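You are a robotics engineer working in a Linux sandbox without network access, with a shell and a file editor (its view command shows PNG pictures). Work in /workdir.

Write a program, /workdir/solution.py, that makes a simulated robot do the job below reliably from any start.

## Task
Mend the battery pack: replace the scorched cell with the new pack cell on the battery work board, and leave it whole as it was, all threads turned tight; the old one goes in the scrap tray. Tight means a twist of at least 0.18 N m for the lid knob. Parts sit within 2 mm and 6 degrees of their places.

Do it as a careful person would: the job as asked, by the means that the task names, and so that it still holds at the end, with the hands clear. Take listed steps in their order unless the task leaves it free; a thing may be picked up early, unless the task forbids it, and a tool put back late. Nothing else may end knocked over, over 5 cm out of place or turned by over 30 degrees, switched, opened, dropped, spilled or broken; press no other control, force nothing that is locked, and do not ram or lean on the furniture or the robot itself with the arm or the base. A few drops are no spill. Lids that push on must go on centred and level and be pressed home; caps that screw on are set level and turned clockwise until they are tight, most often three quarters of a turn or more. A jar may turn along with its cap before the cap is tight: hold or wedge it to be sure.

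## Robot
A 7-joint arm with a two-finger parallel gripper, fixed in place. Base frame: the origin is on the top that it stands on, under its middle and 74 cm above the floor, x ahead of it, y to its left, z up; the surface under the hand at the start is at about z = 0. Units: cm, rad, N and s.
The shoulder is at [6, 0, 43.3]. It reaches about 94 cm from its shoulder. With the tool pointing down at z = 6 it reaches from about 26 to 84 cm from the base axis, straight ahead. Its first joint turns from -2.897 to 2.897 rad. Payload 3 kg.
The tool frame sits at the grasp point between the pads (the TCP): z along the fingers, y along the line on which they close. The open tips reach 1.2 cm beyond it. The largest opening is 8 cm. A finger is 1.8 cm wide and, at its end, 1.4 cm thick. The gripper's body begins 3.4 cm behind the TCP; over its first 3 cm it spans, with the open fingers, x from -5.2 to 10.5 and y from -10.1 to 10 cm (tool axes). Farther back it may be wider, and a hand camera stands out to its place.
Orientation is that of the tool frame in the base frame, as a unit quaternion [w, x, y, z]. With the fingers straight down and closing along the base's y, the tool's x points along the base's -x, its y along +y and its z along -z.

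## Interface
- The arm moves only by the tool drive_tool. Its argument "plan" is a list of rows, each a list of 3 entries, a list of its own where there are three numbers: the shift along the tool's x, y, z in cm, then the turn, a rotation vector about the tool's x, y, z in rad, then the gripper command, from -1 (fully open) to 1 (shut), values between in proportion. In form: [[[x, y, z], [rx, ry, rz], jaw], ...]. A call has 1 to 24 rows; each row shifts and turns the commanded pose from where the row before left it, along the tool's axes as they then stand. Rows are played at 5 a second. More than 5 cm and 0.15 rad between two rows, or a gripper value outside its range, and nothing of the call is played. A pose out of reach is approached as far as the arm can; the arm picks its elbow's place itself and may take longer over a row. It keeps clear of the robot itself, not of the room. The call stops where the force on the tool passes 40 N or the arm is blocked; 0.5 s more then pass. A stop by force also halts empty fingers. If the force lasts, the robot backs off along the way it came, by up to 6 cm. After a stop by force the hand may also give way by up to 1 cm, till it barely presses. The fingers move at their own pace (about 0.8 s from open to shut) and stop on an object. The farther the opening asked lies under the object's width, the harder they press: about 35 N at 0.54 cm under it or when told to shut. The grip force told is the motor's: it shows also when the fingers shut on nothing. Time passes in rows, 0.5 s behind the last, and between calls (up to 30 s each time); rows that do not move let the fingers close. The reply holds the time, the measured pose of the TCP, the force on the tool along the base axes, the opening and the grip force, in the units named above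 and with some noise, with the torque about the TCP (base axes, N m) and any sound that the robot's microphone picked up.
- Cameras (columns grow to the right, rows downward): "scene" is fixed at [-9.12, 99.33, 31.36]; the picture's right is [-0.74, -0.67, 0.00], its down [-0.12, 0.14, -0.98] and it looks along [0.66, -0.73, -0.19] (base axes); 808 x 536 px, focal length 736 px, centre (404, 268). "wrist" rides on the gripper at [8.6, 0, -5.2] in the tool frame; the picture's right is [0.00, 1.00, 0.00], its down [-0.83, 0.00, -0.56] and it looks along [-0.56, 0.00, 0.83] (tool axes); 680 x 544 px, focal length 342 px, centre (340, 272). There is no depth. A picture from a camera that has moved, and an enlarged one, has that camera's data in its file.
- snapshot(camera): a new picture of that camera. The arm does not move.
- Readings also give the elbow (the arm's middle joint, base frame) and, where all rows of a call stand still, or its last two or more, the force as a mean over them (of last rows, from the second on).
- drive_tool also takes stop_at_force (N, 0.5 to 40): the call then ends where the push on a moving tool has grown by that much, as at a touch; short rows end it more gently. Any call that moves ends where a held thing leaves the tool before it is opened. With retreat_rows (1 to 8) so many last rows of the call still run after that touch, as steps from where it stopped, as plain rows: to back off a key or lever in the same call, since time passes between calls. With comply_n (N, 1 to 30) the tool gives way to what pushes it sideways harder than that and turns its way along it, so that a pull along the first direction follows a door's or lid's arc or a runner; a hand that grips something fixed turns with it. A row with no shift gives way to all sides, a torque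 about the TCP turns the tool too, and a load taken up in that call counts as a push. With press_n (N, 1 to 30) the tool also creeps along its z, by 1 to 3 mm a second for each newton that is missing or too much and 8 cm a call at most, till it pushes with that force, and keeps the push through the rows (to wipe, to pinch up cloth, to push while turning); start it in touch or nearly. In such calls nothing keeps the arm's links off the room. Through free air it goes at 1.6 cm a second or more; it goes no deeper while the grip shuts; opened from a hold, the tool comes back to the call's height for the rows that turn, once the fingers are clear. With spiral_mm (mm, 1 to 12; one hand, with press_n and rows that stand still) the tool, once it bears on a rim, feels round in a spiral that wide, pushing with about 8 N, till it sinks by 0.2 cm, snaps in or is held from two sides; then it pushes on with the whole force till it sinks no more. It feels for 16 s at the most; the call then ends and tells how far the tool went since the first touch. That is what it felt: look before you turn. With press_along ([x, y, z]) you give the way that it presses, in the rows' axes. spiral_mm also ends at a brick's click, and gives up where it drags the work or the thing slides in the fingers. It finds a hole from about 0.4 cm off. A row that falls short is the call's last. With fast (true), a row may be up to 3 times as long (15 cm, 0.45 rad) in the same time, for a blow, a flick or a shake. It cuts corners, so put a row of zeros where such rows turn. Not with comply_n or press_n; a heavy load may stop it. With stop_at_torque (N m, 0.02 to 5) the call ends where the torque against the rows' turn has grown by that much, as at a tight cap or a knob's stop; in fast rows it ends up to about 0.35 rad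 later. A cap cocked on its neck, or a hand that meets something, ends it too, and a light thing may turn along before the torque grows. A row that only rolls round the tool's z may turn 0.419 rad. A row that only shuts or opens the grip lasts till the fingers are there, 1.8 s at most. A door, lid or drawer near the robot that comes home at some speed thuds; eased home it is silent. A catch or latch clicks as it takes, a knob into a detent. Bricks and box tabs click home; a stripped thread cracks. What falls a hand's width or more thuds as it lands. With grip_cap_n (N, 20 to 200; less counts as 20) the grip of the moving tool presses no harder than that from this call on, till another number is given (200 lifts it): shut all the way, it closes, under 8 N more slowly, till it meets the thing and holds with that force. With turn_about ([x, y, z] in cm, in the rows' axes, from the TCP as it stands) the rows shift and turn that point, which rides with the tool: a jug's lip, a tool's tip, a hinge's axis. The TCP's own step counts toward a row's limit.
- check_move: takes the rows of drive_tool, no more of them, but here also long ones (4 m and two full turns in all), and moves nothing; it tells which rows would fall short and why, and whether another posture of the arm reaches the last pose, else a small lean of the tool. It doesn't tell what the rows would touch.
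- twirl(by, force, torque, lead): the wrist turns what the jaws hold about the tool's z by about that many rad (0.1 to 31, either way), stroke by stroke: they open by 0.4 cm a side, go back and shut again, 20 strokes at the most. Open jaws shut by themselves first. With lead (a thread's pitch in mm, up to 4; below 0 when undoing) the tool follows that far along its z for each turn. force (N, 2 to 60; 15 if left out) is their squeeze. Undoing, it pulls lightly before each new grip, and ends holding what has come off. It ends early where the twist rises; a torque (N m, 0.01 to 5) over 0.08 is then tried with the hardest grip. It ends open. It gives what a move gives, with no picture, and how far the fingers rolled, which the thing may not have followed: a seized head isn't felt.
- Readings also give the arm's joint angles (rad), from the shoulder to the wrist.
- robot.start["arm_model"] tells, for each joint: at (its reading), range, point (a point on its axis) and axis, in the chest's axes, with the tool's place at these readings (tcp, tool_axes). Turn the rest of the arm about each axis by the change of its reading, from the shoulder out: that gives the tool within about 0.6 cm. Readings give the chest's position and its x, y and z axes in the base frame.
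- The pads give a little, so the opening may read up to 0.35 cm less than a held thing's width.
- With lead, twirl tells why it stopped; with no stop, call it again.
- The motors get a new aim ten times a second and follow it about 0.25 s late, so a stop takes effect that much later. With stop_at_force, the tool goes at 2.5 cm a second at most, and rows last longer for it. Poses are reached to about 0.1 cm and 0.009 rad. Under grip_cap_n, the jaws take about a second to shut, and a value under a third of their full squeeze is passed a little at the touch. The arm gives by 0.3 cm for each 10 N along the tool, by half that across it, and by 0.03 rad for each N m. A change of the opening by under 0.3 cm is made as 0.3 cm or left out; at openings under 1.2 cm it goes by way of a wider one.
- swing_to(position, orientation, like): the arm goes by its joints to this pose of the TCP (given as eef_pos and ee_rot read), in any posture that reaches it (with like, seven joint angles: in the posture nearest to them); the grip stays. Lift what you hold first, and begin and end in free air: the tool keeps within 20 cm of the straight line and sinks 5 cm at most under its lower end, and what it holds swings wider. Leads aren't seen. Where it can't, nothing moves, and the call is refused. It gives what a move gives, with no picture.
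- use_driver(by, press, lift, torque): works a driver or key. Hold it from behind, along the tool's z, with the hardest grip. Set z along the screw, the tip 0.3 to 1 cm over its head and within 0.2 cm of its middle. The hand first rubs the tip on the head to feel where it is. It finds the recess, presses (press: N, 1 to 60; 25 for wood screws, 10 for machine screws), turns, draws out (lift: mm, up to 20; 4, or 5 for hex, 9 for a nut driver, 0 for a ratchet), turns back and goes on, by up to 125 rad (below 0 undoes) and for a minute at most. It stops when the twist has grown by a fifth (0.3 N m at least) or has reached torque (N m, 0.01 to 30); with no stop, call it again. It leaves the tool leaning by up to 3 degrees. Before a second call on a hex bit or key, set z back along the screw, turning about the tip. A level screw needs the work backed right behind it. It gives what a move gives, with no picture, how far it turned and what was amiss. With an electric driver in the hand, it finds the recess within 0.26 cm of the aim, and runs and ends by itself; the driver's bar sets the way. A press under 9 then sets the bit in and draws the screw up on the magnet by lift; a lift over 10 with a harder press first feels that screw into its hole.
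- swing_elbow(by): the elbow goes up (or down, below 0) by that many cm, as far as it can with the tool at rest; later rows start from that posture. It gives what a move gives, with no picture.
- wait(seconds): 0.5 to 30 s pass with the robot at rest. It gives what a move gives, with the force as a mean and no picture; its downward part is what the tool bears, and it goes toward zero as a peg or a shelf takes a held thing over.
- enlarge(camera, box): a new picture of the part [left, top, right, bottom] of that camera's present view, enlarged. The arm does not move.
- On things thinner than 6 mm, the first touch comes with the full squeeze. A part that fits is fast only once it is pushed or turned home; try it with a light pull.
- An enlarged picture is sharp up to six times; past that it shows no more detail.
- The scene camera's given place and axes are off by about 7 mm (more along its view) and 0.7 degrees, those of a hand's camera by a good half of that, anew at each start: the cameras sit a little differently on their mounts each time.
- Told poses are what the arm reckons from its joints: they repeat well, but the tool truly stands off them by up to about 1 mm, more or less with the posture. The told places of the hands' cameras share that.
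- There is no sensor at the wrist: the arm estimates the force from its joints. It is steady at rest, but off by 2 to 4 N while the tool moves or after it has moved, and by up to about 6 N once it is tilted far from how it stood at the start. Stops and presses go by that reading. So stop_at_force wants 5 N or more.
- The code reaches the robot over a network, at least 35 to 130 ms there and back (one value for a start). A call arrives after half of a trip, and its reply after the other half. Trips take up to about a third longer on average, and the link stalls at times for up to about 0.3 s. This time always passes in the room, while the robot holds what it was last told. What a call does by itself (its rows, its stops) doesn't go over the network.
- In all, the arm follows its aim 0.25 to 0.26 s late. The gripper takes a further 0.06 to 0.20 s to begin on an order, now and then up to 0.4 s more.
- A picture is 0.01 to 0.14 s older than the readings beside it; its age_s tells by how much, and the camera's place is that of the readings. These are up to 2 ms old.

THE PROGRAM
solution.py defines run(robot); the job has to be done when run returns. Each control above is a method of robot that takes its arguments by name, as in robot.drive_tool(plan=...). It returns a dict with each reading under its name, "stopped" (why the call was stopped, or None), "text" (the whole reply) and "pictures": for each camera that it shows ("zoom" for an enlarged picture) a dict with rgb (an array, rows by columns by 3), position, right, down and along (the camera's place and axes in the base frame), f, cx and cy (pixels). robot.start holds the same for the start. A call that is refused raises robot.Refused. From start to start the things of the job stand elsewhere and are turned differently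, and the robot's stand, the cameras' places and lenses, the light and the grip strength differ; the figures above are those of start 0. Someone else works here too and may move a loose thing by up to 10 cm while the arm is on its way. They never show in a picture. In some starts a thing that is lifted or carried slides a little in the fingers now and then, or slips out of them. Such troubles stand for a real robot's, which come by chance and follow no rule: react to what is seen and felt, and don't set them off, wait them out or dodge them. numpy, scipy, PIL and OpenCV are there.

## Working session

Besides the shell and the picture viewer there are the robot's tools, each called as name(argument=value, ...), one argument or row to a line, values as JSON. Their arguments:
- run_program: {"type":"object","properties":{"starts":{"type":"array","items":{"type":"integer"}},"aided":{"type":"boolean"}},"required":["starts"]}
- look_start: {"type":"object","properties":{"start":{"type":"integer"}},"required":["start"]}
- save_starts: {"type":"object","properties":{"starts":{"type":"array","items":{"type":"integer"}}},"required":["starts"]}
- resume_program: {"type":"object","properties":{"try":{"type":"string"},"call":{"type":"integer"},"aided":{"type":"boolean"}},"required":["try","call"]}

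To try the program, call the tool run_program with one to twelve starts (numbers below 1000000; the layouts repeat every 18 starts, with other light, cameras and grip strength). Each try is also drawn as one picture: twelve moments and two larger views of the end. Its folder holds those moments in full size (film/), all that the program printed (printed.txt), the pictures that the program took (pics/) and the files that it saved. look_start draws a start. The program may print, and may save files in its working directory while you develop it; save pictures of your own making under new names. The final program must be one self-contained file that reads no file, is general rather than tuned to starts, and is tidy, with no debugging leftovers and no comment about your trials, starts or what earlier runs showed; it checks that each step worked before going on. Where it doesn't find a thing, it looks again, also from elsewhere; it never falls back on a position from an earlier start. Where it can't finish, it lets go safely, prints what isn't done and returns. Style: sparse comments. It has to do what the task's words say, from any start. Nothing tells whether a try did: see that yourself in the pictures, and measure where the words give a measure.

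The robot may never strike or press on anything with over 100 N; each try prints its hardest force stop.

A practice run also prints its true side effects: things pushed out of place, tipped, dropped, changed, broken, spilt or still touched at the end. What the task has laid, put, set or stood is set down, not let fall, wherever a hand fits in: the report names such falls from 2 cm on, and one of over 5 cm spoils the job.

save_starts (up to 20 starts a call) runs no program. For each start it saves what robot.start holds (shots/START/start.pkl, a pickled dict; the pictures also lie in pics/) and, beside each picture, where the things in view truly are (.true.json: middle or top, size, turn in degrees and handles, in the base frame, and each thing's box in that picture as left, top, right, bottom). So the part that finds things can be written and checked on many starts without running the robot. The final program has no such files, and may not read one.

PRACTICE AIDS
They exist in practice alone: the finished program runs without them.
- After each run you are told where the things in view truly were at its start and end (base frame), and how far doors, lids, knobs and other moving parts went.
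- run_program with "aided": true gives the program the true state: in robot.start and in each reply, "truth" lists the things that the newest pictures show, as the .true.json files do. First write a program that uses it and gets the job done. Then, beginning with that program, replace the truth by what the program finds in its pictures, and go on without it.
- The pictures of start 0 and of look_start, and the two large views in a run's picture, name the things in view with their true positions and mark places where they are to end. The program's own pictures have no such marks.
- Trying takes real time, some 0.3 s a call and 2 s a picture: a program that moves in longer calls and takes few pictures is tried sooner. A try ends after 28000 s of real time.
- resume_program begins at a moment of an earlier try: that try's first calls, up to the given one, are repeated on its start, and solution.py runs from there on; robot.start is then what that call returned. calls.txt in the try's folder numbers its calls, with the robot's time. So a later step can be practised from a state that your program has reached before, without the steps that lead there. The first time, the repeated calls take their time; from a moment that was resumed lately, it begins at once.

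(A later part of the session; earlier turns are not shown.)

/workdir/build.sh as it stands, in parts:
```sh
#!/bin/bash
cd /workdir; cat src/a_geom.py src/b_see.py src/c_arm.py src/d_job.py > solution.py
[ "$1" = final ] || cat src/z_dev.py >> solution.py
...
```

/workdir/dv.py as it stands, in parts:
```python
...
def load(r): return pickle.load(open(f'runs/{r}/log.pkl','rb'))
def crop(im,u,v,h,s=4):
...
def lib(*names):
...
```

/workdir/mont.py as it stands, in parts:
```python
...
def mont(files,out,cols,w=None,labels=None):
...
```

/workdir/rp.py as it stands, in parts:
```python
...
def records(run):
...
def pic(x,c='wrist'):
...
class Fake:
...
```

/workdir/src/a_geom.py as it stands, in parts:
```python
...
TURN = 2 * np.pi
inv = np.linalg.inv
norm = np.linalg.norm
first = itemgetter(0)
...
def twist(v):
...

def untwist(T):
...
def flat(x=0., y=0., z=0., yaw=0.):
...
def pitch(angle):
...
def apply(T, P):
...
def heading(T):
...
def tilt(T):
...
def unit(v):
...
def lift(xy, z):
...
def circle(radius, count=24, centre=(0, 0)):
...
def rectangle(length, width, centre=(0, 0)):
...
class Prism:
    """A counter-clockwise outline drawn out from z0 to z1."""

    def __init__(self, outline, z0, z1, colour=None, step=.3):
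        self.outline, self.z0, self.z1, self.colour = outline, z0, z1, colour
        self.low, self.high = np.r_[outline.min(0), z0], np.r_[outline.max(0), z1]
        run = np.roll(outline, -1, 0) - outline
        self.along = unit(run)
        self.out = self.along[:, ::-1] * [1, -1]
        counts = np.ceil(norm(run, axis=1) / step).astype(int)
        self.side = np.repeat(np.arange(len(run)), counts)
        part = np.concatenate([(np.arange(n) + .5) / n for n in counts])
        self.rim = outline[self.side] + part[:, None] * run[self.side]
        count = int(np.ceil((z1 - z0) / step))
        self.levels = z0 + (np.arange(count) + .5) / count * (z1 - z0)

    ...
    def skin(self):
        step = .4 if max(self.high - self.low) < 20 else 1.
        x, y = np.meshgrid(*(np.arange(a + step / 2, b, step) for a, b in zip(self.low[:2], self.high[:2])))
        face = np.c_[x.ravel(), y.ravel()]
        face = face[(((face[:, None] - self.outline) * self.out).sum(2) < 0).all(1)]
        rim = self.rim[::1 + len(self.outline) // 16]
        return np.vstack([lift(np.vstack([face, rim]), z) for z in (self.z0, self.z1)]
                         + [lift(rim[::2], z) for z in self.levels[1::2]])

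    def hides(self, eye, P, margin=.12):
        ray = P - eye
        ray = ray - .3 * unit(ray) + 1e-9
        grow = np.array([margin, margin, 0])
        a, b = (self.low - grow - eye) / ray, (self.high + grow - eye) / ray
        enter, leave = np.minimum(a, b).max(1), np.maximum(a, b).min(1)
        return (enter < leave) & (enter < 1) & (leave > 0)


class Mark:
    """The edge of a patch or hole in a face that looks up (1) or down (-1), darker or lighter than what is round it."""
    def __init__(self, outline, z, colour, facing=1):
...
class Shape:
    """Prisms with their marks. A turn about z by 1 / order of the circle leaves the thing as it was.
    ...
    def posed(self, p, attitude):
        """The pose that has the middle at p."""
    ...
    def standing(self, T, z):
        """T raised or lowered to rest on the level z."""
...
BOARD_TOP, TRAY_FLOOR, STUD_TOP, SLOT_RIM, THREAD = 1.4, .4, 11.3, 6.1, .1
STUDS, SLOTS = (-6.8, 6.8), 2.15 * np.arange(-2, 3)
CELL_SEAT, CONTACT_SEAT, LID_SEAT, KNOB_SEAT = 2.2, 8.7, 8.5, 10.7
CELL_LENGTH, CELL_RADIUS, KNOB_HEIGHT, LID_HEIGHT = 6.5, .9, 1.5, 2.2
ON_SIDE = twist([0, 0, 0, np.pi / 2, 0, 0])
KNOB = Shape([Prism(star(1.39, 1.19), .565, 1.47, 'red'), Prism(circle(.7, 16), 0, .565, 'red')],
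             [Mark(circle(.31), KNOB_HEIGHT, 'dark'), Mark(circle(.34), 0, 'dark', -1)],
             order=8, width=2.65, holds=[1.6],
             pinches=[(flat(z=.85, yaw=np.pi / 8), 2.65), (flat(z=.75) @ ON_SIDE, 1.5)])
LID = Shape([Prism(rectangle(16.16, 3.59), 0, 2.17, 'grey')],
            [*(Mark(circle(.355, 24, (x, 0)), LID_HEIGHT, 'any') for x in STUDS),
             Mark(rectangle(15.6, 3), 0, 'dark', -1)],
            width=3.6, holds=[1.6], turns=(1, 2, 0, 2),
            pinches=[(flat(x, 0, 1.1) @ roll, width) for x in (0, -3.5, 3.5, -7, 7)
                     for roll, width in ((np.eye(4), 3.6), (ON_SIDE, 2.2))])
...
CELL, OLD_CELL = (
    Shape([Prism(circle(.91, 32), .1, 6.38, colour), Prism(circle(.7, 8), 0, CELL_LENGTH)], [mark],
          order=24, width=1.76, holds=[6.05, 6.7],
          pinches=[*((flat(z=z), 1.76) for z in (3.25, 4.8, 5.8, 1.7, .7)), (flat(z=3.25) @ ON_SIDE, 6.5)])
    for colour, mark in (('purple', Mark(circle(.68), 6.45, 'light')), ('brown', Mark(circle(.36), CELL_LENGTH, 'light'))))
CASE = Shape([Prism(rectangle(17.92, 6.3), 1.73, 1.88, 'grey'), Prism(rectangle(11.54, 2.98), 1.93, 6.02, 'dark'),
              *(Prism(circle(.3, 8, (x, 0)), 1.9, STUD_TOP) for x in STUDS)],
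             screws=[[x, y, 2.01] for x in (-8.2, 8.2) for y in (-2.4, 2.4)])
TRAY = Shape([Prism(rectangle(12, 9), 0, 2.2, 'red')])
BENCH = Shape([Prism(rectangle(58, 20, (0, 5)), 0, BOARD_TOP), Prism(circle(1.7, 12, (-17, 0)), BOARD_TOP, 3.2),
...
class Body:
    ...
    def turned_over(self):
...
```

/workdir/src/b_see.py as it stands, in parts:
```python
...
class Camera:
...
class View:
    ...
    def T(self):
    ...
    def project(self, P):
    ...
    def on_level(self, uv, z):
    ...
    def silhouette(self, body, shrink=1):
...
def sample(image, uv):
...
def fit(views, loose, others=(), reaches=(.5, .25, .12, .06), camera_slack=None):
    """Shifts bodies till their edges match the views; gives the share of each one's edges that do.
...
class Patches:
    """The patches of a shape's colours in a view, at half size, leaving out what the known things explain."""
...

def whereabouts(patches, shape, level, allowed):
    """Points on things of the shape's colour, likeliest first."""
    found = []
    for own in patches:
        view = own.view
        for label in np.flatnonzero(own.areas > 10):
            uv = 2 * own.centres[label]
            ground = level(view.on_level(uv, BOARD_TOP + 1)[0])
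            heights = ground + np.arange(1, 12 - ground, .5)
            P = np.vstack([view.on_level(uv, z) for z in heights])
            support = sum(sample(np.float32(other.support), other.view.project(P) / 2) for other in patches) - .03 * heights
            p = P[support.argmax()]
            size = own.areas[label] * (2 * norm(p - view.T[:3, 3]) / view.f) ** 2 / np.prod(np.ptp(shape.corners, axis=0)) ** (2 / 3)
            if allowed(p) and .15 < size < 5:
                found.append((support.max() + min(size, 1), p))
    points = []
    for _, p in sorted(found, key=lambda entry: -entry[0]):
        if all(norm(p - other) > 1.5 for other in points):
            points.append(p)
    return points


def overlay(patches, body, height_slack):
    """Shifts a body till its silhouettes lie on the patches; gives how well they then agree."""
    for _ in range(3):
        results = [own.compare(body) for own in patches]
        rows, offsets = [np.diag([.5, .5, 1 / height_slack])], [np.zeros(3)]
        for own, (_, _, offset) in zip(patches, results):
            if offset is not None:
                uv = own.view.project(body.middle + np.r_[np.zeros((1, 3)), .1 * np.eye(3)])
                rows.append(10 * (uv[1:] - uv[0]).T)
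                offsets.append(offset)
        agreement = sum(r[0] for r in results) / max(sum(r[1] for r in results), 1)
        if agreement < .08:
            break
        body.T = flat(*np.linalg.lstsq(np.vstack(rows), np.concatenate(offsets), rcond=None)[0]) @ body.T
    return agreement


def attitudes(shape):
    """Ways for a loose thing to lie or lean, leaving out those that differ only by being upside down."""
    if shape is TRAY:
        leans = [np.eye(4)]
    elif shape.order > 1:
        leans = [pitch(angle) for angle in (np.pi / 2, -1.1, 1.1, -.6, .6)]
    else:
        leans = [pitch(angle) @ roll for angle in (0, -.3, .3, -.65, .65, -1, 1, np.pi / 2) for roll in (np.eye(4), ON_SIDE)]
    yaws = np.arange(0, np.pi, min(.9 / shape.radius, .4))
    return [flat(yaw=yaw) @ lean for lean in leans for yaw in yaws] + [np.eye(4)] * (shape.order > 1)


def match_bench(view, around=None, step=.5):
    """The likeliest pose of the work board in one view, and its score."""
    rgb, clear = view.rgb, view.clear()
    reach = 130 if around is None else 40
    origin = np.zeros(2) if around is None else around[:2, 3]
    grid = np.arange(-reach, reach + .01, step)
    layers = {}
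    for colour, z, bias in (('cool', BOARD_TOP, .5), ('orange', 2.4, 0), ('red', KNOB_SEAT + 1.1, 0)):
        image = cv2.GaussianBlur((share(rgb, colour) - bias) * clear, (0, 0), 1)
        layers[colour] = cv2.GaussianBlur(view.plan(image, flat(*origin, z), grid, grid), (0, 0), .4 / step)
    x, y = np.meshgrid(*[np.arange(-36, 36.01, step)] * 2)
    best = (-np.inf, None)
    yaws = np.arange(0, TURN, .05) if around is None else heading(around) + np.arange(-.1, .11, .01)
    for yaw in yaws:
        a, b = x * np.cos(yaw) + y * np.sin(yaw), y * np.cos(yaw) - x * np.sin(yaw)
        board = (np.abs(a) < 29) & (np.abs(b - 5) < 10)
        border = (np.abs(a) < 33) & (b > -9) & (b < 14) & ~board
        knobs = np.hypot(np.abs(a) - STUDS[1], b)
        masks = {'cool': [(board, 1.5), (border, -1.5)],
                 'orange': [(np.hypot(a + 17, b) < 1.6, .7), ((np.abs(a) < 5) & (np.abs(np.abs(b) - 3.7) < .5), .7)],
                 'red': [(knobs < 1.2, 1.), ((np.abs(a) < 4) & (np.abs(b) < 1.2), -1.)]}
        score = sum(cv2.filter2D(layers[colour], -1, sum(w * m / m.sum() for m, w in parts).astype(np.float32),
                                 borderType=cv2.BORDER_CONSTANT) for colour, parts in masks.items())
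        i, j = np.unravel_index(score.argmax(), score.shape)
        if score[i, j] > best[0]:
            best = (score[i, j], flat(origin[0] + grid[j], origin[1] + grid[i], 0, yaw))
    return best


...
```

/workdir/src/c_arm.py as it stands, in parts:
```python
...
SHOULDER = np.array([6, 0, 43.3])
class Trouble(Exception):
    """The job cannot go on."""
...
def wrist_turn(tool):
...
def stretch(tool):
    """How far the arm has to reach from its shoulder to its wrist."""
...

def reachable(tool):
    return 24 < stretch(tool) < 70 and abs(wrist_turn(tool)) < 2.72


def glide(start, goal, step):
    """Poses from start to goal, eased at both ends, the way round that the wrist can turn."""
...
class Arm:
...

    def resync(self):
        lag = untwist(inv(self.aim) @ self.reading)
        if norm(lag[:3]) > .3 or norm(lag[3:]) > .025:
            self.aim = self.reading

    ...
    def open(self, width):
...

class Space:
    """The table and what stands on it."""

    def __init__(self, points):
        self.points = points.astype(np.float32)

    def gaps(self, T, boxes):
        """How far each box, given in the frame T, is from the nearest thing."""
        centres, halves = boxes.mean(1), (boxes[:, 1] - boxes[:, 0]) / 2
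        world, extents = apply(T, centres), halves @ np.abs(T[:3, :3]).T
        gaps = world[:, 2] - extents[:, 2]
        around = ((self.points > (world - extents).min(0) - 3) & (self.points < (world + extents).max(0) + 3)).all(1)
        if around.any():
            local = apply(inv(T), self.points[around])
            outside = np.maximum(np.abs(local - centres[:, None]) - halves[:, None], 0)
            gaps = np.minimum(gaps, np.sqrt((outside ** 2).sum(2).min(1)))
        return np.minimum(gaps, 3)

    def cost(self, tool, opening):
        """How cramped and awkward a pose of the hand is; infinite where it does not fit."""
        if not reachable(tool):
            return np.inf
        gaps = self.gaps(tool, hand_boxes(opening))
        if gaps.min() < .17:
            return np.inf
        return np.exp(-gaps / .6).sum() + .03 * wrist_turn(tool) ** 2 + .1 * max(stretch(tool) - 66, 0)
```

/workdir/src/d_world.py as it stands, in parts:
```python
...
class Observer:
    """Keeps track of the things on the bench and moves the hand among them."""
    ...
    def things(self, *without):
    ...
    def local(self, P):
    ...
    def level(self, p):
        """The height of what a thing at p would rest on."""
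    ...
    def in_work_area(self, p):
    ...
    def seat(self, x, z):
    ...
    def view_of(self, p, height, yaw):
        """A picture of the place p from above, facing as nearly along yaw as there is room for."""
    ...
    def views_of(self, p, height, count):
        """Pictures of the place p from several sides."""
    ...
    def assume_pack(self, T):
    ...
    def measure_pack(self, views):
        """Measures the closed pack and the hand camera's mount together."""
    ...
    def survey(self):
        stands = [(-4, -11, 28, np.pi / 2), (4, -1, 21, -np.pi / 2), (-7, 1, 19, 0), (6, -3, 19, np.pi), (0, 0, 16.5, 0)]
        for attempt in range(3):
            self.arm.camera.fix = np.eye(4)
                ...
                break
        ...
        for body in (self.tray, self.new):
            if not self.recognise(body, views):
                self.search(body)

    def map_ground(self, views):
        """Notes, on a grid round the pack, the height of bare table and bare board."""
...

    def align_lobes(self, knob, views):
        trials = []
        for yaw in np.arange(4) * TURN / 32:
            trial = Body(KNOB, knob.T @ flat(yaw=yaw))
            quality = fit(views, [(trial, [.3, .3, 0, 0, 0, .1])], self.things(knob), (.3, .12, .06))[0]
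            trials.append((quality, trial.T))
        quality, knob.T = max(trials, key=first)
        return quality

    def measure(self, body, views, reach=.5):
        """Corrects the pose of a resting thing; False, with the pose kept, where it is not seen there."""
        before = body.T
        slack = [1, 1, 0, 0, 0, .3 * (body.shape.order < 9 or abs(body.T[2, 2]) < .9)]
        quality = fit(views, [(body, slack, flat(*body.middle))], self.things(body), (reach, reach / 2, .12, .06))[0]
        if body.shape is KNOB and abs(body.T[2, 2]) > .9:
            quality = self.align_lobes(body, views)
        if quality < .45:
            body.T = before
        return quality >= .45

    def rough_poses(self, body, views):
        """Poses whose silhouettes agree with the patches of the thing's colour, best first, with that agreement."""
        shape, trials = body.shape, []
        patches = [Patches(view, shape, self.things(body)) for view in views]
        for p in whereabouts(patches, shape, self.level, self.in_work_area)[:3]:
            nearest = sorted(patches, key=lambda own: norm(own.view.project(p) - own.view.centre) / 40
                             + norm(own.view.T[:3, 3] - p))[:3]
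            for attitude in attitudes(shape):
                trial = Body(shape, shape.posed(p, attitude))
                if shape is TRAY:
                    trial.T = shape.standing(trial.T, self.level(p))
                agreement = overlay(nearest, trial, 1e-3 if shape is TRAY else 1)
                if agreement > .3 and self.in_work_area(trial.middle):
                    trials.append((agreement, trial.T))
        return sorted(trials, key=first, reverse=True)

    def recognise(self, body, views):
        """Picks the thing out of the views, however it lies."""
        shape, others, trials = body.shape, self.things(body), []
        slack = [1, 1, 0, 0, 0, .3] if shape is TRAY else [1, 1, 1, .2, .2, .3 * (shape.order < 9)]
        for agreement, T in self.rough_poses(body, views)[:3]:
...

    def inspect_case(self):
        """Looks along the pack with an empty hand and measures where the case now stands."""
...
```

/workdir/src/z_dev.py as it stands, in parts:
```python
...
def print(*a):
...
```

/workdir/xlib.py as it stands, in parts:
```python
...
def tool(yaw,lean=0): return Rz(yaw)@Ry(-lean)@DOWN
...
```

run_program(
  starts=[0],
  aided=true,
)

```text
start 0: the program ran to its end; ended at 1 s after 11 calls; force stops 0; side effects: none; picture: runs/011_start0/film.png
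truly, at the start (base frame, cm): pack cell middle [47.3, 38.8, 5.4], turned 180.0 degrees; pack cell middle [45.2, 38.8, 5.4], turned 180.0 degrees; pack cell middle [43.0, 38.8, 5.4], turned 180.0 degrees; pack cell middle [66.1, 41.4, 4.7], turned 138.0 degrees; pack cell middle [38.7, 38.8, 5.4], turned 180.0 degrees; pack lid middle [43.0, 38.8, 9.6], turned 180.0 degrees; lid knob middle [49.8, 38.8, 11.4], turned 180.0 degrees; lid knob middle [36.2, 38.8, 11.4], turned 180.0 degrees; scorched cell middle [40.9, 38.8, 5.4], turned 180.0 degrees; scrap top [22.5, 38.0, 1.8], turned 180.0 degrees; scrap tray middle [22.5, 38.0, 2.5], turned 180.0 degrees; cell case middle [43.0, 38.8, 6.4], turned 180.0 degrees; battery work board middle [43.0, 33.8, 1.6], turned -180.0 degrees
truly, at the end (base frame, cm): pack cell middle [47.3, 38.8, 5.4], turned 180.0 degrees; pack cell middle [45.2, 38.8, 5.4], turned 180.0 degrees; pack cell middle [43.0, 38.8, 5.4], turned 180.0 degrees; pack cell middle [66.1, 41.4, 4.7], turned 138.0 degrees; pack cell middle [38.7, 38.8, 5.4], turned 180.0 degrees; pack lid middle [43.0, 38.8, 9.6], turned 180.0 degrees; lid knob middle [49.8, 38.8, 11.4], turned 180.0 degrees; lid knob middle [36.2, 38.8, 11.4], turned 180.0 degrees; scorched cell middle [40.9, 38.8, 5.4], turned 180.0 degrees; scrap top [22.5, 38.0, 1.8], turned 180.0 degrees; scrap tray middle [22.5, 38.0, 2.5], turned 180.0 degrees; cell case middle [43.0, 38.8, 6.4], turned 180.0 degrees; battery work board middle [43.0, 33.8, 1.6], turned -180.0 degrees
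5, 38.0, 2.5], 'size': [12.0, 9.0, 2.2], 'yaw': 180.0, 'tilt': 0, 'foot_top_z': [1.4, 3.6]}, {'name': 'cell case', 'centre': [43.0, 38.8, 6.4], 'size': [18.0, 6.4, 9.9], 'yaw': 180.0, 'tilt': 0, 'foot_top_z': [1.4, 11.3]}, {'name': 'battery work board', 'centre': [43.0, 33.8, 1.6], 'size': [58.0, 20.0, 3.2], 'yaw': -180.0, 'tilt': 0, 'foot_top_z': [0.0, 3.2]}], 'pictures': {}} would fall short: row 2, 3 (row 2: the arm is stretched; short by 8.3 cm and 0.087 rad; no clear posture reaches the last pose from here) 0.77
90 0 0 2 False {'stopped': None, 'would fall short': 'row 2 (row 2: the arm is stretched; short by 6.9 cm and 0.0 rad; no clear posture reaches the last pose from here)', 'truth': [{'name': 'pack cell', 'centre': [47.3, 38.8, 5.4], 'size': [1.8, 1.8, 6.5], 'yaw': 180.0, 'tilt': 0, 'foot_top_z': [2.2, 8.7]}, {'name': 'pack cell', 'centre': [45.2, 38.8, 5.4], 'size': [1.8, 1.8, 6.5], 'yaw': 180.0, 'tilt': 0, 'foot_top_z': [2.2, 8.7]}, {'name': 'pack cell', 'centre': [43.0, 38.8, 5.4], 'size': [1.8, 1.8, 6.5], 'yaw': 180.0, 'tilt': 0, 'foot_top_z': [2.2, 8.7]}, {'name': 'pack cell', 'centre': [66.1, 41.4, 4.7], 'size': [1.8, 1.8, 6.5], 'yaw': 138.0, 'tilt': 0, 'foot_top_z': [1.4, 7.9]}, {'name': 'pack cell', 'centre': [38.7, 38.8, 5.4], 'size': [1.8, 1.8, 6.5], 'yaw': 180.0, 'tilt': 0, 'foot_top_z': [2.2, 8.7]}, {'name': 'pack lid', 'centre': [43.0, 38.8, 9.6], 'size': [16.2, 3.6, 2.2], 'yaw': 180.0, 'tilt': 0, 'foot_top_z': [8.5, 10.7]}, {'name': 'lid knob', 'centre': [49.8, 38.8, 11.4], 'size': [2.8, 2.8, 1.5], 'yaw': 180.0, 'tilt': 0, 'foot_top_z': [10.7, 12.2]}, {'name': 'lid knob', 'centre': [36.2, 38.8, 11.4], 'size': [2.8, 2.8, 1.5], 'yaw': 180.0, 'tilt': 0, 'foot_top_z': [10.7, 12.2]}, {'name': 'scorched cell', 'centre': [40.9, 38.8, 5.4], 'size': [1.8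, 1.8, 6.5], 'yaw': 180.0, 'tilt': 0, 'foot_top_z': [2.2, 8.7]}, {'name': 'scrap', 'top': [22.5, 38.0, 1.8], 'size': [11.4, 8.4], 'yaw': 180.0}, {'name': 'scrap tray', 'centre': [22.5, 38.0, 2.5], 'size': [12.0, 9.0, 2.2], 'yaw': 180.0, 'tilt': 0, 'foot_top_z': [1.4, 3.6]}, {'name': 'cell case', 'centre': [43.0, 38.8, 6.4], 'size': [18.0, 6.4, 9.9], 'yaw': 180.0, 'tilt': 0, 'foot_top_z': [1.4, 11.3]}, {'name': 'battery work board', 'centre': [43.0, 33.8, 1.6], 'size': [58.0, 20.0, 3.2], 'yaw': -180.0, 'tilt': 0, 'foot_top_z': [0.0, 3.2]}], 'pictures': {}} would fall short: row 2 (row 2: the arm is stretched; short by 6.9 cm and 0.0 rad; no clear posture reaches the last pose from here) 0.82
```

```bash
cd /workdir && python3 - <<'E'
import re
for l in open('runs/011_start0/printed.txt'):
    print(re.sub(r"'truth': \[.*\], 'pictures'",'..',l)[:420].rstrip())
E
```

```text
50 0 0 2 True {'stopped': None, 'every row is in reach': '', ..: {}} every row is in reach 0.33
30 -0.8 0 3 True {'stopped': None, 'would fall short': 'row 2, 3 (row 2: joint 3, 4 at its end (1 is at the shoulder); short by 25.7 cm and 0.367 rad; no clear posture reaches the last pose from here; it does with the tool turned by [-0.262, 0.367, -0.262] rad about the base axes)', ..: {}} would fall short: row 2, 3 (row 2: joint 3, 4 at its end (1 is at the shoulder); short by 25.7 cm and 0.367 rad; no clear postur
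30 0.8 0 3 True {'stopped': None, 'every row is in reach': '', ..: {}} every row is in reach 0.22
33 -0.8 0 3 True {'stopped': None, 'would fall short': 'row 2, 3 (row 2: joint 3, 4 at its end (1 is at the shoulder); short by 25.3 cm and 0.367 rad; no clear posture reaches the last pose from here; it does with the tool turned by [0.122, 0.192, 0.14] rad about the base axes)', ..: {}} would fall short: row 2, 3 (row 2: joint 3, 4 at its end (1 is at the shoulder); short by 25.3 cm and 0.367 rad; no clear posture r
40 -0.8 0 3 True {'stopped': None, 'would fall short': 'row 2, 3 (row 2: joint 4, 6 at its end (1 is at the shoulder); short by 22.7 cm and 0.314 rad; no clear posture reaches the last pose from here; it does with the tool turned by [-0.175, 0.0, -0.192] rad about the base axes)', ..: {}} would fall short: row 2, 3 (row 2: joint 4, 6 at its end (1 is at the shoulder); short by 22.7 cm and 0.314 rad; no clear posture
40 0.8 1.6 5 True {'stopped': None, 'every row is in reach': '', ..: {}} every row is in reach 0.17
40 -0.8 1.6 5 True {'stopped': None, 'every row is in reach': '', ..: {}} every row is in reach 0.41
35 0.8 3.1 8 True {'stopped': None, 'would fall short': "row 8 (row 8: the arm would meet the robot's body; short by 3.5 cm and 0.192 rad; no clear posture reaches the last pose from here; it does with the tool turned by [-0.122, 0.192, -0.14] rad about the base axes)", ..: {}} would fall short: row 8 (row 8: the arm would meet the robot's body; short by 3.5 cm and 0.192 rad; no clear posture reaches the last pose fr
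35 -0.8 3.1 8 True {'stopped': None, 'every row is in reach': '', ..: {}} every row is in reach 0.35
75 0.8 0 3 False {'stopped': None, 'would fall short': 'row 2, 3 (row 2: the arm is stretched; short by 8.3 cm and 0.087 rad; no clear posture reaches the last pose from here)', ..: {}} would fall short: row 2, 3 (row 2: the arm is stretched; short by 8.3 cm and 0.087 rad; no clear posture reaches the last pose from here) 0.77
90 0 0 2 False {'stopped': None, 'would fall short': 'row 2 (row 2: the arm is stretched; short by 6.9 cm and 0.0 rad; no clear posture reaches the last pose from here)', ..: {}} would fall short: row 2 (row 2: the arm is stretched; short by 6.9 cm and 0.0 rad; no clear posture reaches the last pose from here) 0.82
```

```bash
cd /workdir && python3 - <<'E'
import re
def sub(f,a,b,n=1):
    s=open(f).read(); assert s.count(a)>=1,(f,a); open(f,'w').write(s.replace(a,b) if n==0 else s.replace(a,b,n))
A='src/a_geom.py'
sub(A,'''    def __init__(self, outline, z0, z1, colour=None, step=.3):
        self.outline, self.z0, self.z1, self.colour = outline, z0, z1, colour
''','''    def __init__(self, outline, z0, z1, colour=None, hollow=False, step=.3):
        self.outline, self.z0, self.z1, self.colour, self.hollow = outline, z0, z1, colour, hollow
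''')
sub(A,'''        face = face[(((face[:, None] - self.outline) * self.out).sum(2) < 0).all(1)]
''','''        face = face[(((face[:, None] - self.outline) * self.out).sum(2) < 0).all(1) & (not self.hollow)]
''')
sub(A,"        return (enter < leave) & (enter < 1) & (leave > 0)\n","        return (enter < leave) & (enter < 1) & (leave > 0) & (not self.hollow)\n")
sub(A,"TRAY = Shape([Prism(rectangle(12, 9), 0, 2.2, 'red')])","TRAY = Shape([Prism(rectangle(12, 9), 0, 2.2, 'red', hollow=True), Prism(rectangle(11.4, 8.4), 0, 2.2, hollow=True),\n              Prism(rectangle(11.4, 8.4), 0, TRAY_FLOOR)])")
sub(A,'''          order=24, width=1.76, holds=[6.05, 6.7],
''','''          order=24, width=1.76, holds=[6.05, 6.7], turns=turns,
''')
sub(A,'''    for colour, mark in (('purple', Mark(circle(.68), 6.45, 'light')), ('brown', Mark(circle(.36), CELL_LENGTH, 'light'))))
''','''    for colour, mark, turns in (('purple', Mark(circle(.68), 6.45, 'light'), (1, 1, 0, 2)),
                                ('brown', Mark(circle(.36), CELL_LENGTH, 'light'), (0, 0, 0, 0))))
''')
C='src/c_arm.py'
sub(C,'''def reachable(tool):
    return 24 < stretch(tool) < 70 and abs(wrist_turn(tool)) < 2.72
''','''def reachable(tool):
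    to_wrist = (apply(tool, [0, 0, -21]) - SHOULDER)[:2]
    can_bend = unit(to_wrist) @ tool[:2, 2] < (norm(to_wrist) - 18) / 45
    return can_bend and 24 < stretch(tool) < 70 and abs(wrist_turn(tool)) < 2.72
''')
sub(C,'''    def resync(self):''','''    def can_reach(self, *goals):
        """Whether the joints allow the way down to each of the goals in turn."""
        poses = [self.aim]
        for goal in goals:
            over = flat(z=6) @ goal
            poses += [*glide(poses[-1], over, 4)[:-1:8], over, goal]
        steps = [untwist(inv(a) @ b) for a, b in zip(poses, poses[1:])]
        try:
            reply = self.robot.check_move(plan=[[step[:3].tolist(), step[3:].tolist(), self.jaw] for step in steps])
        except self.robot.Refused:
            return False
        return 'fall short' not in reply['text']

    def resync(self):''')
sub(C,'''class Space:''','''def lowest(T, boxes):
    """The height of each box, given in the frame T, above the table."""
    return apply(T, boxes.mean(1))[:, 2] - (boxes[:, 1] - boxes[:, 0]) @ np.abs(T[2, :3]) / 2


class Space:''')
E
cat > t12.py <<'E'
import rp,sys
from rp import *
g=lib('a_geom','b_see','c_arm'); globals().update({k:v for k,v in g.items() if not k.startswith('__')})
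ims=[]
rec=records('009_start16')
import re
L=open('runs/009_start16/log.txt').read()
for i in (148,151,175,178):
    p=pic(rec[i][2]); v=View(p,Camera(),None)
    t=[t for t in rec[i][2]['truth'] if t['name']=='pack cell' and t['tilt']>45][0]
    u=v.project(np.array(t['centre'])); ims.append(crop(p['rgb'],u[0],u[1]+20,80,2.5))
mont(ims,'v/a.png',4)
E
python3 t12.py
```

```text
(no output)
```

View /workdir/v/a.png

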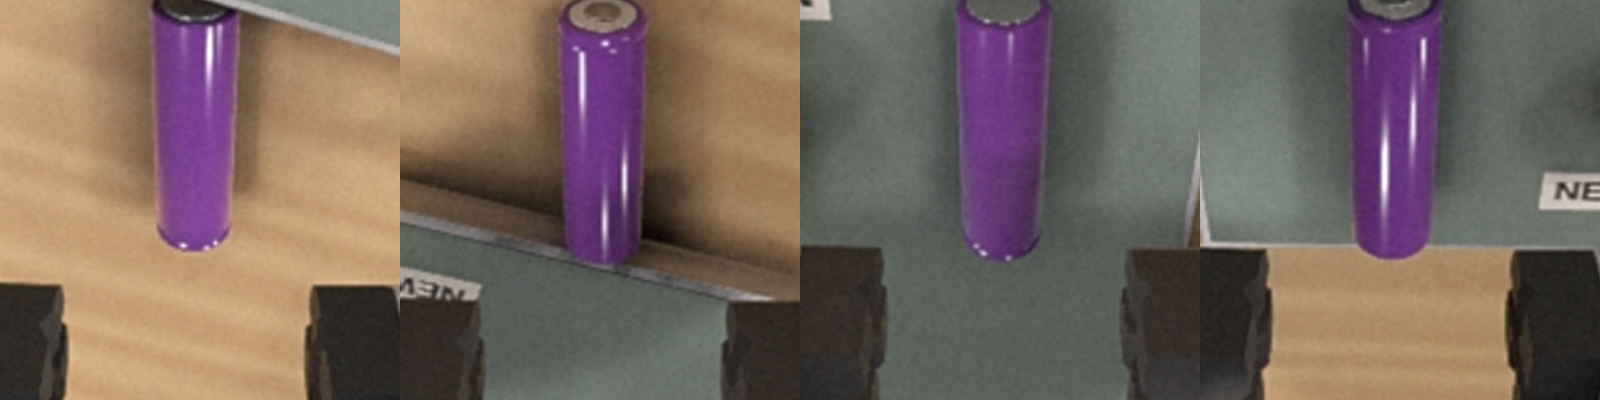

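```bash
cd /workdir && python3 - <<'E'
def sub(f,a,b,n=1):
    s=open(f).read(); assert s.count(a)>=1,(f,a); open(f,'w').write(s.replace(a,b,n))
def between(f,a,b,new):
    s=open(f).read(); i=s.index(a); j=s.index(b,i); open(f,'w').write(s[:i]+new+s[j:])
B='src/b_see.py'
between(B,'def whereabouts','def overlay','''def whereabouts(patches, shape, level, allowed):
    """Points on things of the shape's colour, likeliest first, each with the view that shows it."""
    found = []
    for own in patches:
        view = own.view
        for label in np.flatnonzero(own.areas > 10):
            uv = 2 * own.centres[label]
            ground = level(view.on_level(uv, BOARD_TOP + 1)[0])
            heights = ground + np.arange(1, 12 - ground, .5)
            P = np.vstack([view.on_level(uv, z) for z in heights])
            support = sum(sample(np.float32(other.support), other.view.project(P) / 2) for other in patches) - .03 * heights
            p = P[support.argmax()]
            area = own.areas[label] * (2 * norm(p - view.T[:3, 3]) / view.f) ** 2
            size = area / np.prod(np.ptp(shape.corners, axis=0)) ** (2 / 3)
            if allowed(p) and .15 < size < 5:
                found.append((support.max() + min(size, 1), p, view))
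    points = []
    for _, p, view in sorted(found, key=first, reverse=True):
        if all(norm(p - other) > 1.5 for other, _ in points):
            points.append((p, view))
    return points


''')
between(B,'def attitudes','def match_bench','''def attitudes(shape):
    """Ways for a loose thing to rest and to lean, leaving out those that differ only by being upside down."""
    yaws = [flat(yaw=yaw) for yaw in np.arange(0, np.pi, min(.9 / shape.radius, .4))]
    if shape.order > 1:
        return ([np.eye(4), *(yaw @ pitch(np.pi / 2) for yaw in yaws)],
                [yaw @ pitch(angle) for yaw in yaws for angle in (np.pi / 2, -1.1, 1.1, -.6, .6)] + [np.eye(4)])
    rests = [np.eye(4), ON_SIDE, pitch(np.pi / 2), pitch(np.pi / 2) @ ON_SIDE][:4 if shape is LID else 1]
    leans = [pitch(angle) @ roll for angle in (0, -.3, .3, -.65, .65, -1, 1) for roll in (np.eye(4), ON_SIDE)]
    return tuple([yaw @ T for yaw in yaws for T in group] for group in (rests, leans * (shape is not TRAY)))


''')
W='src/d_world.py'
between(W,'    def align_lobes','    def inspect_case','''    def align_lobes(self, knob, views):
        trials = []
        for yaw in np.arange(-2, 2) * TURN / 32:
            trial = Body(KNOB, knob.T @ flat(yaw=yaw))
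            quality = fit(views, [(trial, [.3, .3, 0, 0, 0, .1])], self.things(knob), (.3, .12, .06))[0]
            trials.append((quality, trial.T))
        quality, knob.T = max(trials, key=first)
        return quality

    def measure(self, body, views, reach=.5):
        """Corrects the pose of a resting thing; False, with the pose kept, where it is not seen there."""
        before = body.T
        slack = [1, 1, 0, 0, 0, .3 * (body.shape.order < 9 or abs(body.T[2, 2]) < .9)]
        quality = fit(views, [(body, slack, flat(*body.middle))], self.things(body), (reach, reach / 2, .12, .06))[0]
        if body.shape is KNOB and abs(body.T[2, 2]) > .9:
            quality = self.align_lobes(body, views)
        if quality < .45:
            body.T = before
        return quality >= .45

    def resting(self, shape, T):
        """The nearest pose in which a thing lies flat on the ground."""
        middle, up = apply(T, shape.middle), T[2, :3]
        sides = lift(circle(1., 16)[1::2] if shape is KNOB else circle(1., 4), 0)
        if shape.order > 8:
            T = T @ flat(yaw=np.arctan2(up[1], up[0]))
            up = T[2, :3]
        rest = max([*sides, [0, 0, 1], [0, 0, -1]], key=lambda rest: up @ rest)
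        turn = unit(np.cross(rest, up)) * np.arccos(min(up @ rest, 1))
        return shape.standing(shape.posed(middle, T @ twist([0, 0, 0, *turn])), self.level(middle))

    def rough_poses(self, shape, views):
        """Resting and leaning poses whose silhouettes agree with the patches of the shape's colour, best first."""
        patches, found = [Patches(view, shape, self.things()) for view in views], ([], [])
        for p, view in whereabouts(patches, shape, self.level, self.in_work_area)[:3]:
            nearest = sorted(patches, key=lambda own: norm(own.view.project(p) - own.view.centre) / 40
                             + norm(own.view.T[:3, 3] - p))[:3]
            for leaning, group in enumerate(attitudes(shape)):
                for attitude in group:
                    trial = Body(shape, shape.posed(p, attitude))
                    for _ in range(0 if leaning else 2):
                        height = apply(shape.standing(trial.T, self.level(trial.middle)), shape.middle)[2]
                        trial.T = shape.posed(view.on_level(view.project(p), height)[0], attitude)
                    agreement = overlay(nearest, trial, 1 if leaning else 1e-3)
                    if agreement > .3 and self.in_work_area(trial.middle):
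                        found[leaning].append((agreement, trial.T))
        return [sorted(group, key=first, reverse=True) for group in found]

    def recognise(self, shape, views):
        """The pose of a missing thing in the views, however it lies, or None."""
        others, trials = self.things(), []
        reaches = (min(.4 * shape.radius, 1), .5, .25, .12, .06)
        phases = [flat(yaw=yaw) for yaw in np.arange(3 if shape is KNOB else 1) * TURN / 24]

        def refine(T, leaning, agreement):
            trial = Body(shape, T if leaning else self.resting(shape, T))
            if leaning:
                loose = trial, [1, 1, 1, .2, .2, .3 * (shape.order < 9)], T @ flat(*shape.middle)
            else:
                loose = trial, [1, 1, 0, 0, 0, .3 * (shape.order < 9 or abs(T[2, 2]) < .7)], flat(*trial.middle)
            trials.append((agreement * fit(views, [loose], others, reaches)[0] * (1 if leaning else 1.2), trial.T))
            return trial.T

        for leaning, group in enumerate(self.rough_poses(shape, views)):
            for (agreement, T), phase in product(group[:2], phases):
                for start in [T] if shape is TRAY else [T, Body(shape, T).turned_over()]:
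                    found = refine(start @ phase, leaning, agreement)
                    corners = apply(found, shape.corners)
                    if leaning and corners[:, 2].min() < self.level(corners.mean(0)) + .6:
                        refine(found, False, agreement)
        score, T = max(trials, key=first, default=(0, None))
        return T if score > .25 else None

    def search(self, body, views=()):
        """Finds a thing in the views, or else looks for it where it was last and then all over the bench."""
        shape, last, body.T = body.shape, body.T, None
        T = self.recognise(shape, views) if views else None
        along, views = heading(self.bench.T), []
        stands = [(apply(self.bench.T, [x, y, 0]), 28, along + quarters * np.pi / 2) for x, y, quarters in
                  ((0, -13, 1), (-24, -13, 1), (-18, 2, 2), (0, 3, -1), (18, 2, 0), (24, -13, 1), (-10, 4, 0), (10, 4, 2),
                   (-38, 0, 0), (38, 0, 2))]
        if last is not None:
            stands = [(apply(last, shape.middle), 24, heading(self.arm.aim) + turn) for turn in (0, 2.5)] + stands
        while T is None:
            if not stands:
                raise Trouble(f'the {body.name} was not found')
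            views.append(self.view_of(*stands.pop(0)))
            resting, leaning = self.rough_poses(shape, views[-2:])
            for _, rough in (resting or leaning)[:1]:
                height = max(apply(rough, shape.corners)[:, 2].max() + 7, 17)
                T = self.recognise(shape, self.views_of(apply(rough, shape.middle), height, 3))
        body.T = T
        if last is not None and shape.order == 1 and T[:3, 0] @ last[:3, 0] < 0:
            body.T = T @ flat(yaw=np.pi)
        if shape.order > 8:
            if T[2, 2] < -.7:
                body.T = body.turned_over()
            body.T = body.T @ flat(yaw=np.arctan2(body.T[2, 1], body.T[2, 0]))
        if shape is CELL:
            self.find_plus_end(body)

    def ring_contrast(self, view, cell, z):
        """How much lighter an end of a cell is round its middle than in it."""
        ring, button = (np.median(sample(view.rgb, view.project(apply(cell.T, lift(circle(radius), z)))).mean(1))
                        for radius in (.53, .17))
        return np.log((ring + 10) / (button + 10))

    def find_plus_end(self, cell):
        """Turns a cell's frame so that z points to the end with the white ring."""
        contrasts = []
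        for z, way in ((CELL_LENGTH, 1), (0, -1)):
            end, axis = apply(cell.T, [0, 0, z]), way * cell.T[:3, 2]
            if axis[2] < -.4:
                contrasts.append(.2)
                continue
            yaw = heading(self.arm.aim) if axis[2] > .9 else np.arctan2(-axis[1], -axis[0])
            view = self.view_of(end + 5 * axis, end[2] + 7, yaw)
            self.measure(cell, [view])
            contrasts.append(self.ring_contrast(view, cell, z))
        if contrasts[1] > contrasts[0]:
            cell.T = cell.turned_over()

''')
sub(W,'''            if not self.recognise(body, views):
                self.search(body)
''','''            self.search(body, views)
''')
E
cat > t11.py <<'E'
import rp,dv,sys,re,ast,time
from rp import *
g=lib('a_geom','b_see','c_arm','d_world'); globals().update({k:v for k,v in g.items() if not k.startswith('__')})
def camera(run):
    L=open(f'runs/{run}/log.txt').read(); m=re.search(r'CAM \[([^]]*)\] \[([^]]*)\]',L)
    c=Camera(); c.fix=twist([float(x) for x in m[1].split()]); c.gain=np.array(m[2].split(),np.float32); return c
def observer(rec,cam):
    o=Observer(Fake(rec,0)); o.arm.camera=cam
    views=[View(pic(x),cam,8.) for n,k,x in rec[:15] if n=='snapshot' and 'wrist' in x['pictures']]
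    t=[t for t in views and rec[4][2]['truth'] if t['name']=='cell case'][0]; b=[t for t in rec[4][2]['truth'] if t['name']=='battery work board'][0]
    d=np.array(b['centre'])-t['centre']; o.assume_pack(flat(*t['centre'][:2],0,np.arctan2(d[1],d[0])-np.pi/2))
    cam.fix=np.eye(4); ok=o.measure_pack(views)
    o.contact.T=o.seat(0,CONTACT_SEAT); o.cells=[Body(CELL,o.seat(x,CELL_SEAT)) for x in SLOTS]; o.map_ground(views)
    return o,views,ok
if __name__=='__main__':
  for s in map(int,sys.argv[1:]):
    run=f'010_start{s}'; rec=records(run); cam=camera(run); L=open(f'runs/{run}/log.txt').read().split('\n')
    o,views,ok=observer(rec,cam); t0=time.time()
    for b in (o.tray,o.new): b.T=o.recognise(b.shape,views)
    print(s,ok,[(b.T is not None and o.local(b.middle).round(2),b.T is not None and round(np.degrees(tilt(b.T)))) for b in (o.tray,o.new)],round(time.time()-t0,1))
    bodies=[*o.knobs,o.lid,o.contact,o.old,o.new]
    for j,l in enumerate(L):
        if l.startswith('DROP'):
            b=bodies.pop(0); i=int(l.split()[1])
            idx=[int(x.split()[1]) for x in L[j:j+40] if x.startswith('VIEW')][:3]
            b.T=None
            if b is o.old: o.cells.pop(3)
            if len(idx)<3: continue
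            views=[View(pic(rec[k][2]),cam,8.) for k in idx]; t0=time.time()
            r=o.rough_poses(b.shape,[View(pic(rec[i][2]),cam,8.)]); r=r[0] or r[1]; t1=time.time()
            b.T=o.recognise(b.shape,views)
            ts=[t for t in rec[idx[-1]][2]['truth'] if t['name']=={'lid':'pack lid','new cell':'pack cell'}.get(b.name,b.name)]
            if b.T is not None and ts:
                t=min(ts,key=lambda t:norm(t['centre']-b.middle)); e=b.middle-t['centre']; tl=round(np.degrees(tilt(b.T)))
                bad=norm(e)>.3 or min(abs(tl-t['tilt']),abs(180-tl-t['tilt']) if b.shape.order>8 else 999)>8
                print('  ','BAD' if bad else 'ok ',b.name,i,'rough',r and (round(r[0][0],2),round(norm(apply(r[0][1],b.shape.middle)-t['centre']),1)),'err',e.round(2),'tilt',tl,t['tilt'],o.local(b.middle).round(1),round(t1-t0,1),round(time.time()-t1,1))
            else: print('   NOT FOUND',b.name,i,'rough',r and round(r[0][0],2),[(o.local(t['centre']).round(1),t['tilt']) for t in ts][:2])
E
(python3 t11.py 20 23 27 28 > v/o1.txt 2>&1 &) ; python3 t11.py 29 30 31 32 > v/o2.txt 2>&1; sleep 15; cat v/o1.txt v/o2.txt | sed 's/np.float64//g; s/array//g' | cut -c1-150
```

```text
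20 True [(([15.59, -1.58,  2.5 ]), 0), (([-12.5 ,  -8.28,   3.25]), 0)] 2.8
   ok  lid knob 57 rough ((0.57), (11.8)) err [ 0.09 -0.05  0.07] tilt 1 1 [-1.2 -1.7 11.6] 0.1 3.3
   NOT FOUND lid knob 112 rough 0.71 []
23 True [(([20.63,  0.77,  2.5 ]), 0), (([-9.91, -6.9 ,  3.25]), 0)] 4.1
   ok  lid knob 58 rough ((0.83), (0.2)) err [ 0.06  0.02 -0.06] tilt 180 180 [-12.7  -2.2   2.1] 0.1 5.0
   ok  lid knob 109 rough ((0.8), (0.4)) err [ 0.06  0.   -0.12] tilt 90 90 [ 6.2 -6.5  1.3] 0.1 4.7
   BAD lid 142 rough ((0.62), (9.6)) err [-0.73 -0.57 -0.67] tilt 8 38 [-0.2 -0.8  9.7] 0.4 5.1
27 True [(([20.59,  0.77,  2.5 ]), 0), (([-26.33,   1.9 ,   4.65]), 0)] 3.1
   NOT FOUND lid knob 60 rough 0.86 []
   NOT FOUND lid knob 109 rough 0.85 []
   ok  lid 137 rough ((0.89), (1.3)) err [-0.02 -0.16  0.  ] tilt 172 172 [  1.4 -11.2   2.3] 0.5 5.6
   ok  contact board 170 rough ((0.91), (0.6)) err [-0.05 -0.06 -0.08] tilt 180 180 [ 6.5 11.8  2.1] 0.5 5.2
   ok  scorched cell 202 rough ((0.71), (0.6)) err [-0.15 -0.1   0.01] tilt 90 90 [ 6.1 -8.5  0.9] 0.3 1.7
   ok  new cell 230 rough ((0.79), (0.1)) err [-0.14 -0.02  0.01] tilt 90 90 [-24.9 -12.2   0.9] 0.1 1.5
28 True [(([16.51,  2.48,  2.5 ]), 0), (([-16.49,  -6.27,   3.25]), 0)] 3.2
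   ok  lid knob 55 rough ((0.57), (12.4)) err [ 0.06 -0.07 -0.03] tilt 1 1 [-3.7 -0.5 11.6] 0.1 2.1
   NOT FOUND lid knob 110 rough [] [(([-3.7, -0.4, 11.5]), 0), (([14.9,  2.6,  2.6]), 180)]
   NOT FOUND lid 142 rough 0.91 [(([9.5, 0.8, 7.9]), 60)]
29 True [(([20.54,  0.77,  2.5 ]), 0), (([-26.54,   0.32,   4.65]), 0)] 3.2
   ok  lid knob 56 rough ((0.57), (12.2)) err [-0.07 -0.09  0.01] tilt 1 1 [-4.3 -0.4 11.6] 0.2 2.1
   ok  lid knob 109 rough ((0.89), (0.2)) err [-0.14 -0.11 -0.06] tilt 0 0 [ 7.8 -6.7  0.7] 0.1 5.0
   ok  lid 137 rough ((0.93), (0.2)) err [-0.13 -0.12 -0.02] tilt 180 180 [  0.2 -11.3   1.1] 0.6 6.2
   ok  contact board 167 rough ((0.82), (0.3)) err [-0.07 -0.15 -0.08] tilt 0 0 [-4.  -9.5  0.7] 0.8 5.5
   BAD scorched cell 203 rough ((0.86), (11.4)) err [ 2.01 -1.11 -0.95] tilt 115 62 [-0.9 -7.8  1.3] 0.3 1.9
   BAD new cell 233 rough ((0.96), (0.4)) err [-0.15 -0.3  -0.29] tilt 90 84 [ -6.4 -10.4   0.9] 0.1 1.2
30 True [(([20.62,  0.76,  2.5 ]), 0), (([-13.6 ,  -0.48,   4.65]), 0)] 3.3
   ok  lid knob 60 rough ((0.88), (0.2)) err [-0.07  0.01 -0.06] tilt 0 0 [-17.5  -3.1   2.1] 0.1 5.0
   NOT FOUND lid knob 109 rough 0.86 []
   NOT FOUND lid 142 rough 0.88 []
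31 True [(([20.58,  0.78,  2.5 ]), 0), (([-24.6 ,   3.42,   4.65]), 0)] 3.3
   ok  lid knob 55 rough ((0.57), (11.8)) err [0.01 0.07 0.04] tilt 1 1 [-0.3 -1.  11.5] 0.1 3.5
   ok  lid knob 102 rough ((0.86), (0.7)) err [ 0.01  0.18 -0.06] tilt 180 180 [ 7.  -8.5  0.7] 0.1 5.1
   ok  lid 135 rough ((0.8), (0.9)) err [-0.    0.17 -0.01] tilt 0 0 [-3.3 -8.1  1.1] 0.6 6.1
32 True [(([20.6 ,  0.78,  2.5 ]), 0), (([-18.69,  -3.42,   4.65]), 0)] 3.0
   ok  lid knob 55 rough ((0.84), (0.2)) err [ 0.11 -0.02 -0.06] tilt 0 0 [-7.2 -8.6  0.7] 0.1 4.9
   ok  lid knob 105 rough ((0.85), (0.2)) err [ 0.12 -0.04 -0.06] tilt 180 180 [-1.2 -9.6  0.7] 0.1 4.7
   ok  lid 132 rough ((0.77), (0.4)) err [ 0.1 -0.1 -0. ] tilt 90 90 [ 8.6 -9.8  1.8] 0.6 5.9
   ok  contact board 165 rough ((0.92), (0.4)) err [ 0.11 -0.06 -0.08] tilt 180 178 [-10.4  -8.    0.7] 0.4 5.5
   BAD scorched cell 201 rough ((0.72), (6.8)) err [-0.67 -1.48  0.01] tilt 90 90 [ 4.4 -8.9  0.9] 0.3 1.8
   ok  new cell 234 rough [] err [ 0.08 -0.04 -0.05] tilt 0 0 [-19.2  -4.2   4.7] 0.1 1.7
```

```bash
cd /workdir && python3 - <<'E'
s=open('t11.py').read()
s=s.replace("ts=[t for t in rec[idx[-1]][2]['truth'] if","ts=[t for k in idx[::-1]+[i] for t in rec[k][2]['truth'] if")
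s=s.replace("round(time.time()-t0,1))\n    bodies","round(time.time()-t0,1),'true new',[o.local(t['centre']).round(1) for t in rec[4][2]['truth'] if t['name']=='pack cell' and norm(o.local(t['centre'])[:2])>7])\n    bodies")
s=s.replace("t=min(ts,key=lambda t:norm(t['centre']-b.middle))","t=min(ts,key=lambda t:norm(t['centre']-b.middle)//1)")
s=s.replace("            if b.T is not None and ts:","            pickle.dump((b.T,idx),open(f'v/r_{s}_{i}.pkl','wb'))\n            if b.T is not None and ts:")
open('t11.py','w').write(s)
E
(python3 t11.py 20 27 28 > v/o1.txt 2>&1 &) ; python3 t11.py 29 30 32 > v/o2.txt 2>&1; sleep 5; cat v/o1.txt v/o2.txt | sed 's/np.float64//g; s/array//g' | grep -v "^   ok" | cut -c1-170
```

```text
20 True [(([15.59, -1.58,  2.5 ]), 0), (([-12.5 ,  -8.28,   3.25]), 0)] 2.9 true new [([-12.5,  -8.3,   3.3])]
   NOT FOUND lid knob 112 rough 0.71 []
27 True [(([20.59,  0.77,  2.5 ]), 0), (([-26.33,   1.9 ,   4.65]), 0)] 3.3 true new [([-26.2,   2. ,   4.7])]
   NOT FOUND lid knob 60 rough 0.86 []
   NOT FOUND lid knob 109 rough 0.85 []
28 True [(([16.51,  2.48,  2.5 ]), 0), (([-16.49,  -6.27,   3.25]), 0)] 3.7 true new [([-16.5,  -6.2,   3.3])]
   NOT FOUND lid knob 110 rough [] [(([-3.7, -0.4, 11.5]), 0), (([14.9,  2.6,  2.6]), 180)]
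   NOT FOUND lid 142 rough 0.91 [(([9.5, 0.8, 7.9]), 60), (([9.5, 0.8, 7.9]), 60)]
29 True [(([20.54,  0.77,  2.5 ]), 0), (([-26.54,   0.32,   4.65]), 0)] 3.3 true new [([-26.3,   0.4,   4.7])]
   BAD scorched cell 203 rough ((0.86), (11.4)) err [ 2.01 -1.11 -0.95] tilt 115 62 [-0.9 -7.8  1.3] 0.3 2.0
   BAD new cell 233 rough ((0.96), (0.4)) err [-0.15 -0.3  -0.29] tilt 90 84 [ -6.4 -10.4   0.9] 0.1 1.4
30 True [(([20.62,  0.76,  2.5 ]), 0), (([-13.6 ,  -0.48,   4.65]), 0)] 3.5 true new [([-13.6,  -0.5,   4.7])]
   NOT FOUND lid knob 109 rough 0.86 []
   NOT FOUND lid 142 rough 0.88 []
32 True [(([20.6 ,  0.78,  2.5 ]), 0), (([-18.69,  -3.42,   4.65]), 0)] 3.3 true new [([-18.7,  -3.3,   4.7])]
   BAD scorched cell 201 rough ((0.72), (6.8)) err [-0.67 -1.48  0.01] tilt 90 90 [ 4.4 -8.9  0.9] 0.3 2.0
```

```bash
cd /workdir && cat > t13.py <<'E'
from t11 import *
ims=[];lab=[]
for s,i,sh in ((20,112,KNOB),(27,60,KNOB),(27,109,KNOB),(30,109,KNOB),(30,142,LID),(28,110,KNOB),(28,142,LID),(29,203,OLD_CELL),(32,201,OLD_CELL),(29,233,CELL)):
    run=f'010_start{s}'; rec=records(run); cam=camera(run); T,idx=pickle.load(open(f'v/r_{s}_{i}.pkl','rb'))
    v=View(pic(rec[idx[0]][2]),cam,8.); im=np.clip(v.rgb,0,255).astype(np.uint8).copy()
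    if T is not None:
        c,_=cv2.findContours(v.silhouette(Body(sh,T)),cv2.RETR_EXTERNAL,cv2.CHAIN_APPROX_NONE); cv2.drawContours(im,c,-1,(0,255,0),1)
    ims.append(im[60:380,170:510]); lab.append(f'{s} {i} {T is not None and round(np.degrees(tilt(T)))}')
mont(ims,'v/a.png',5,labels=lab)
E
python3 t13.py
```

```text
(no output)
```

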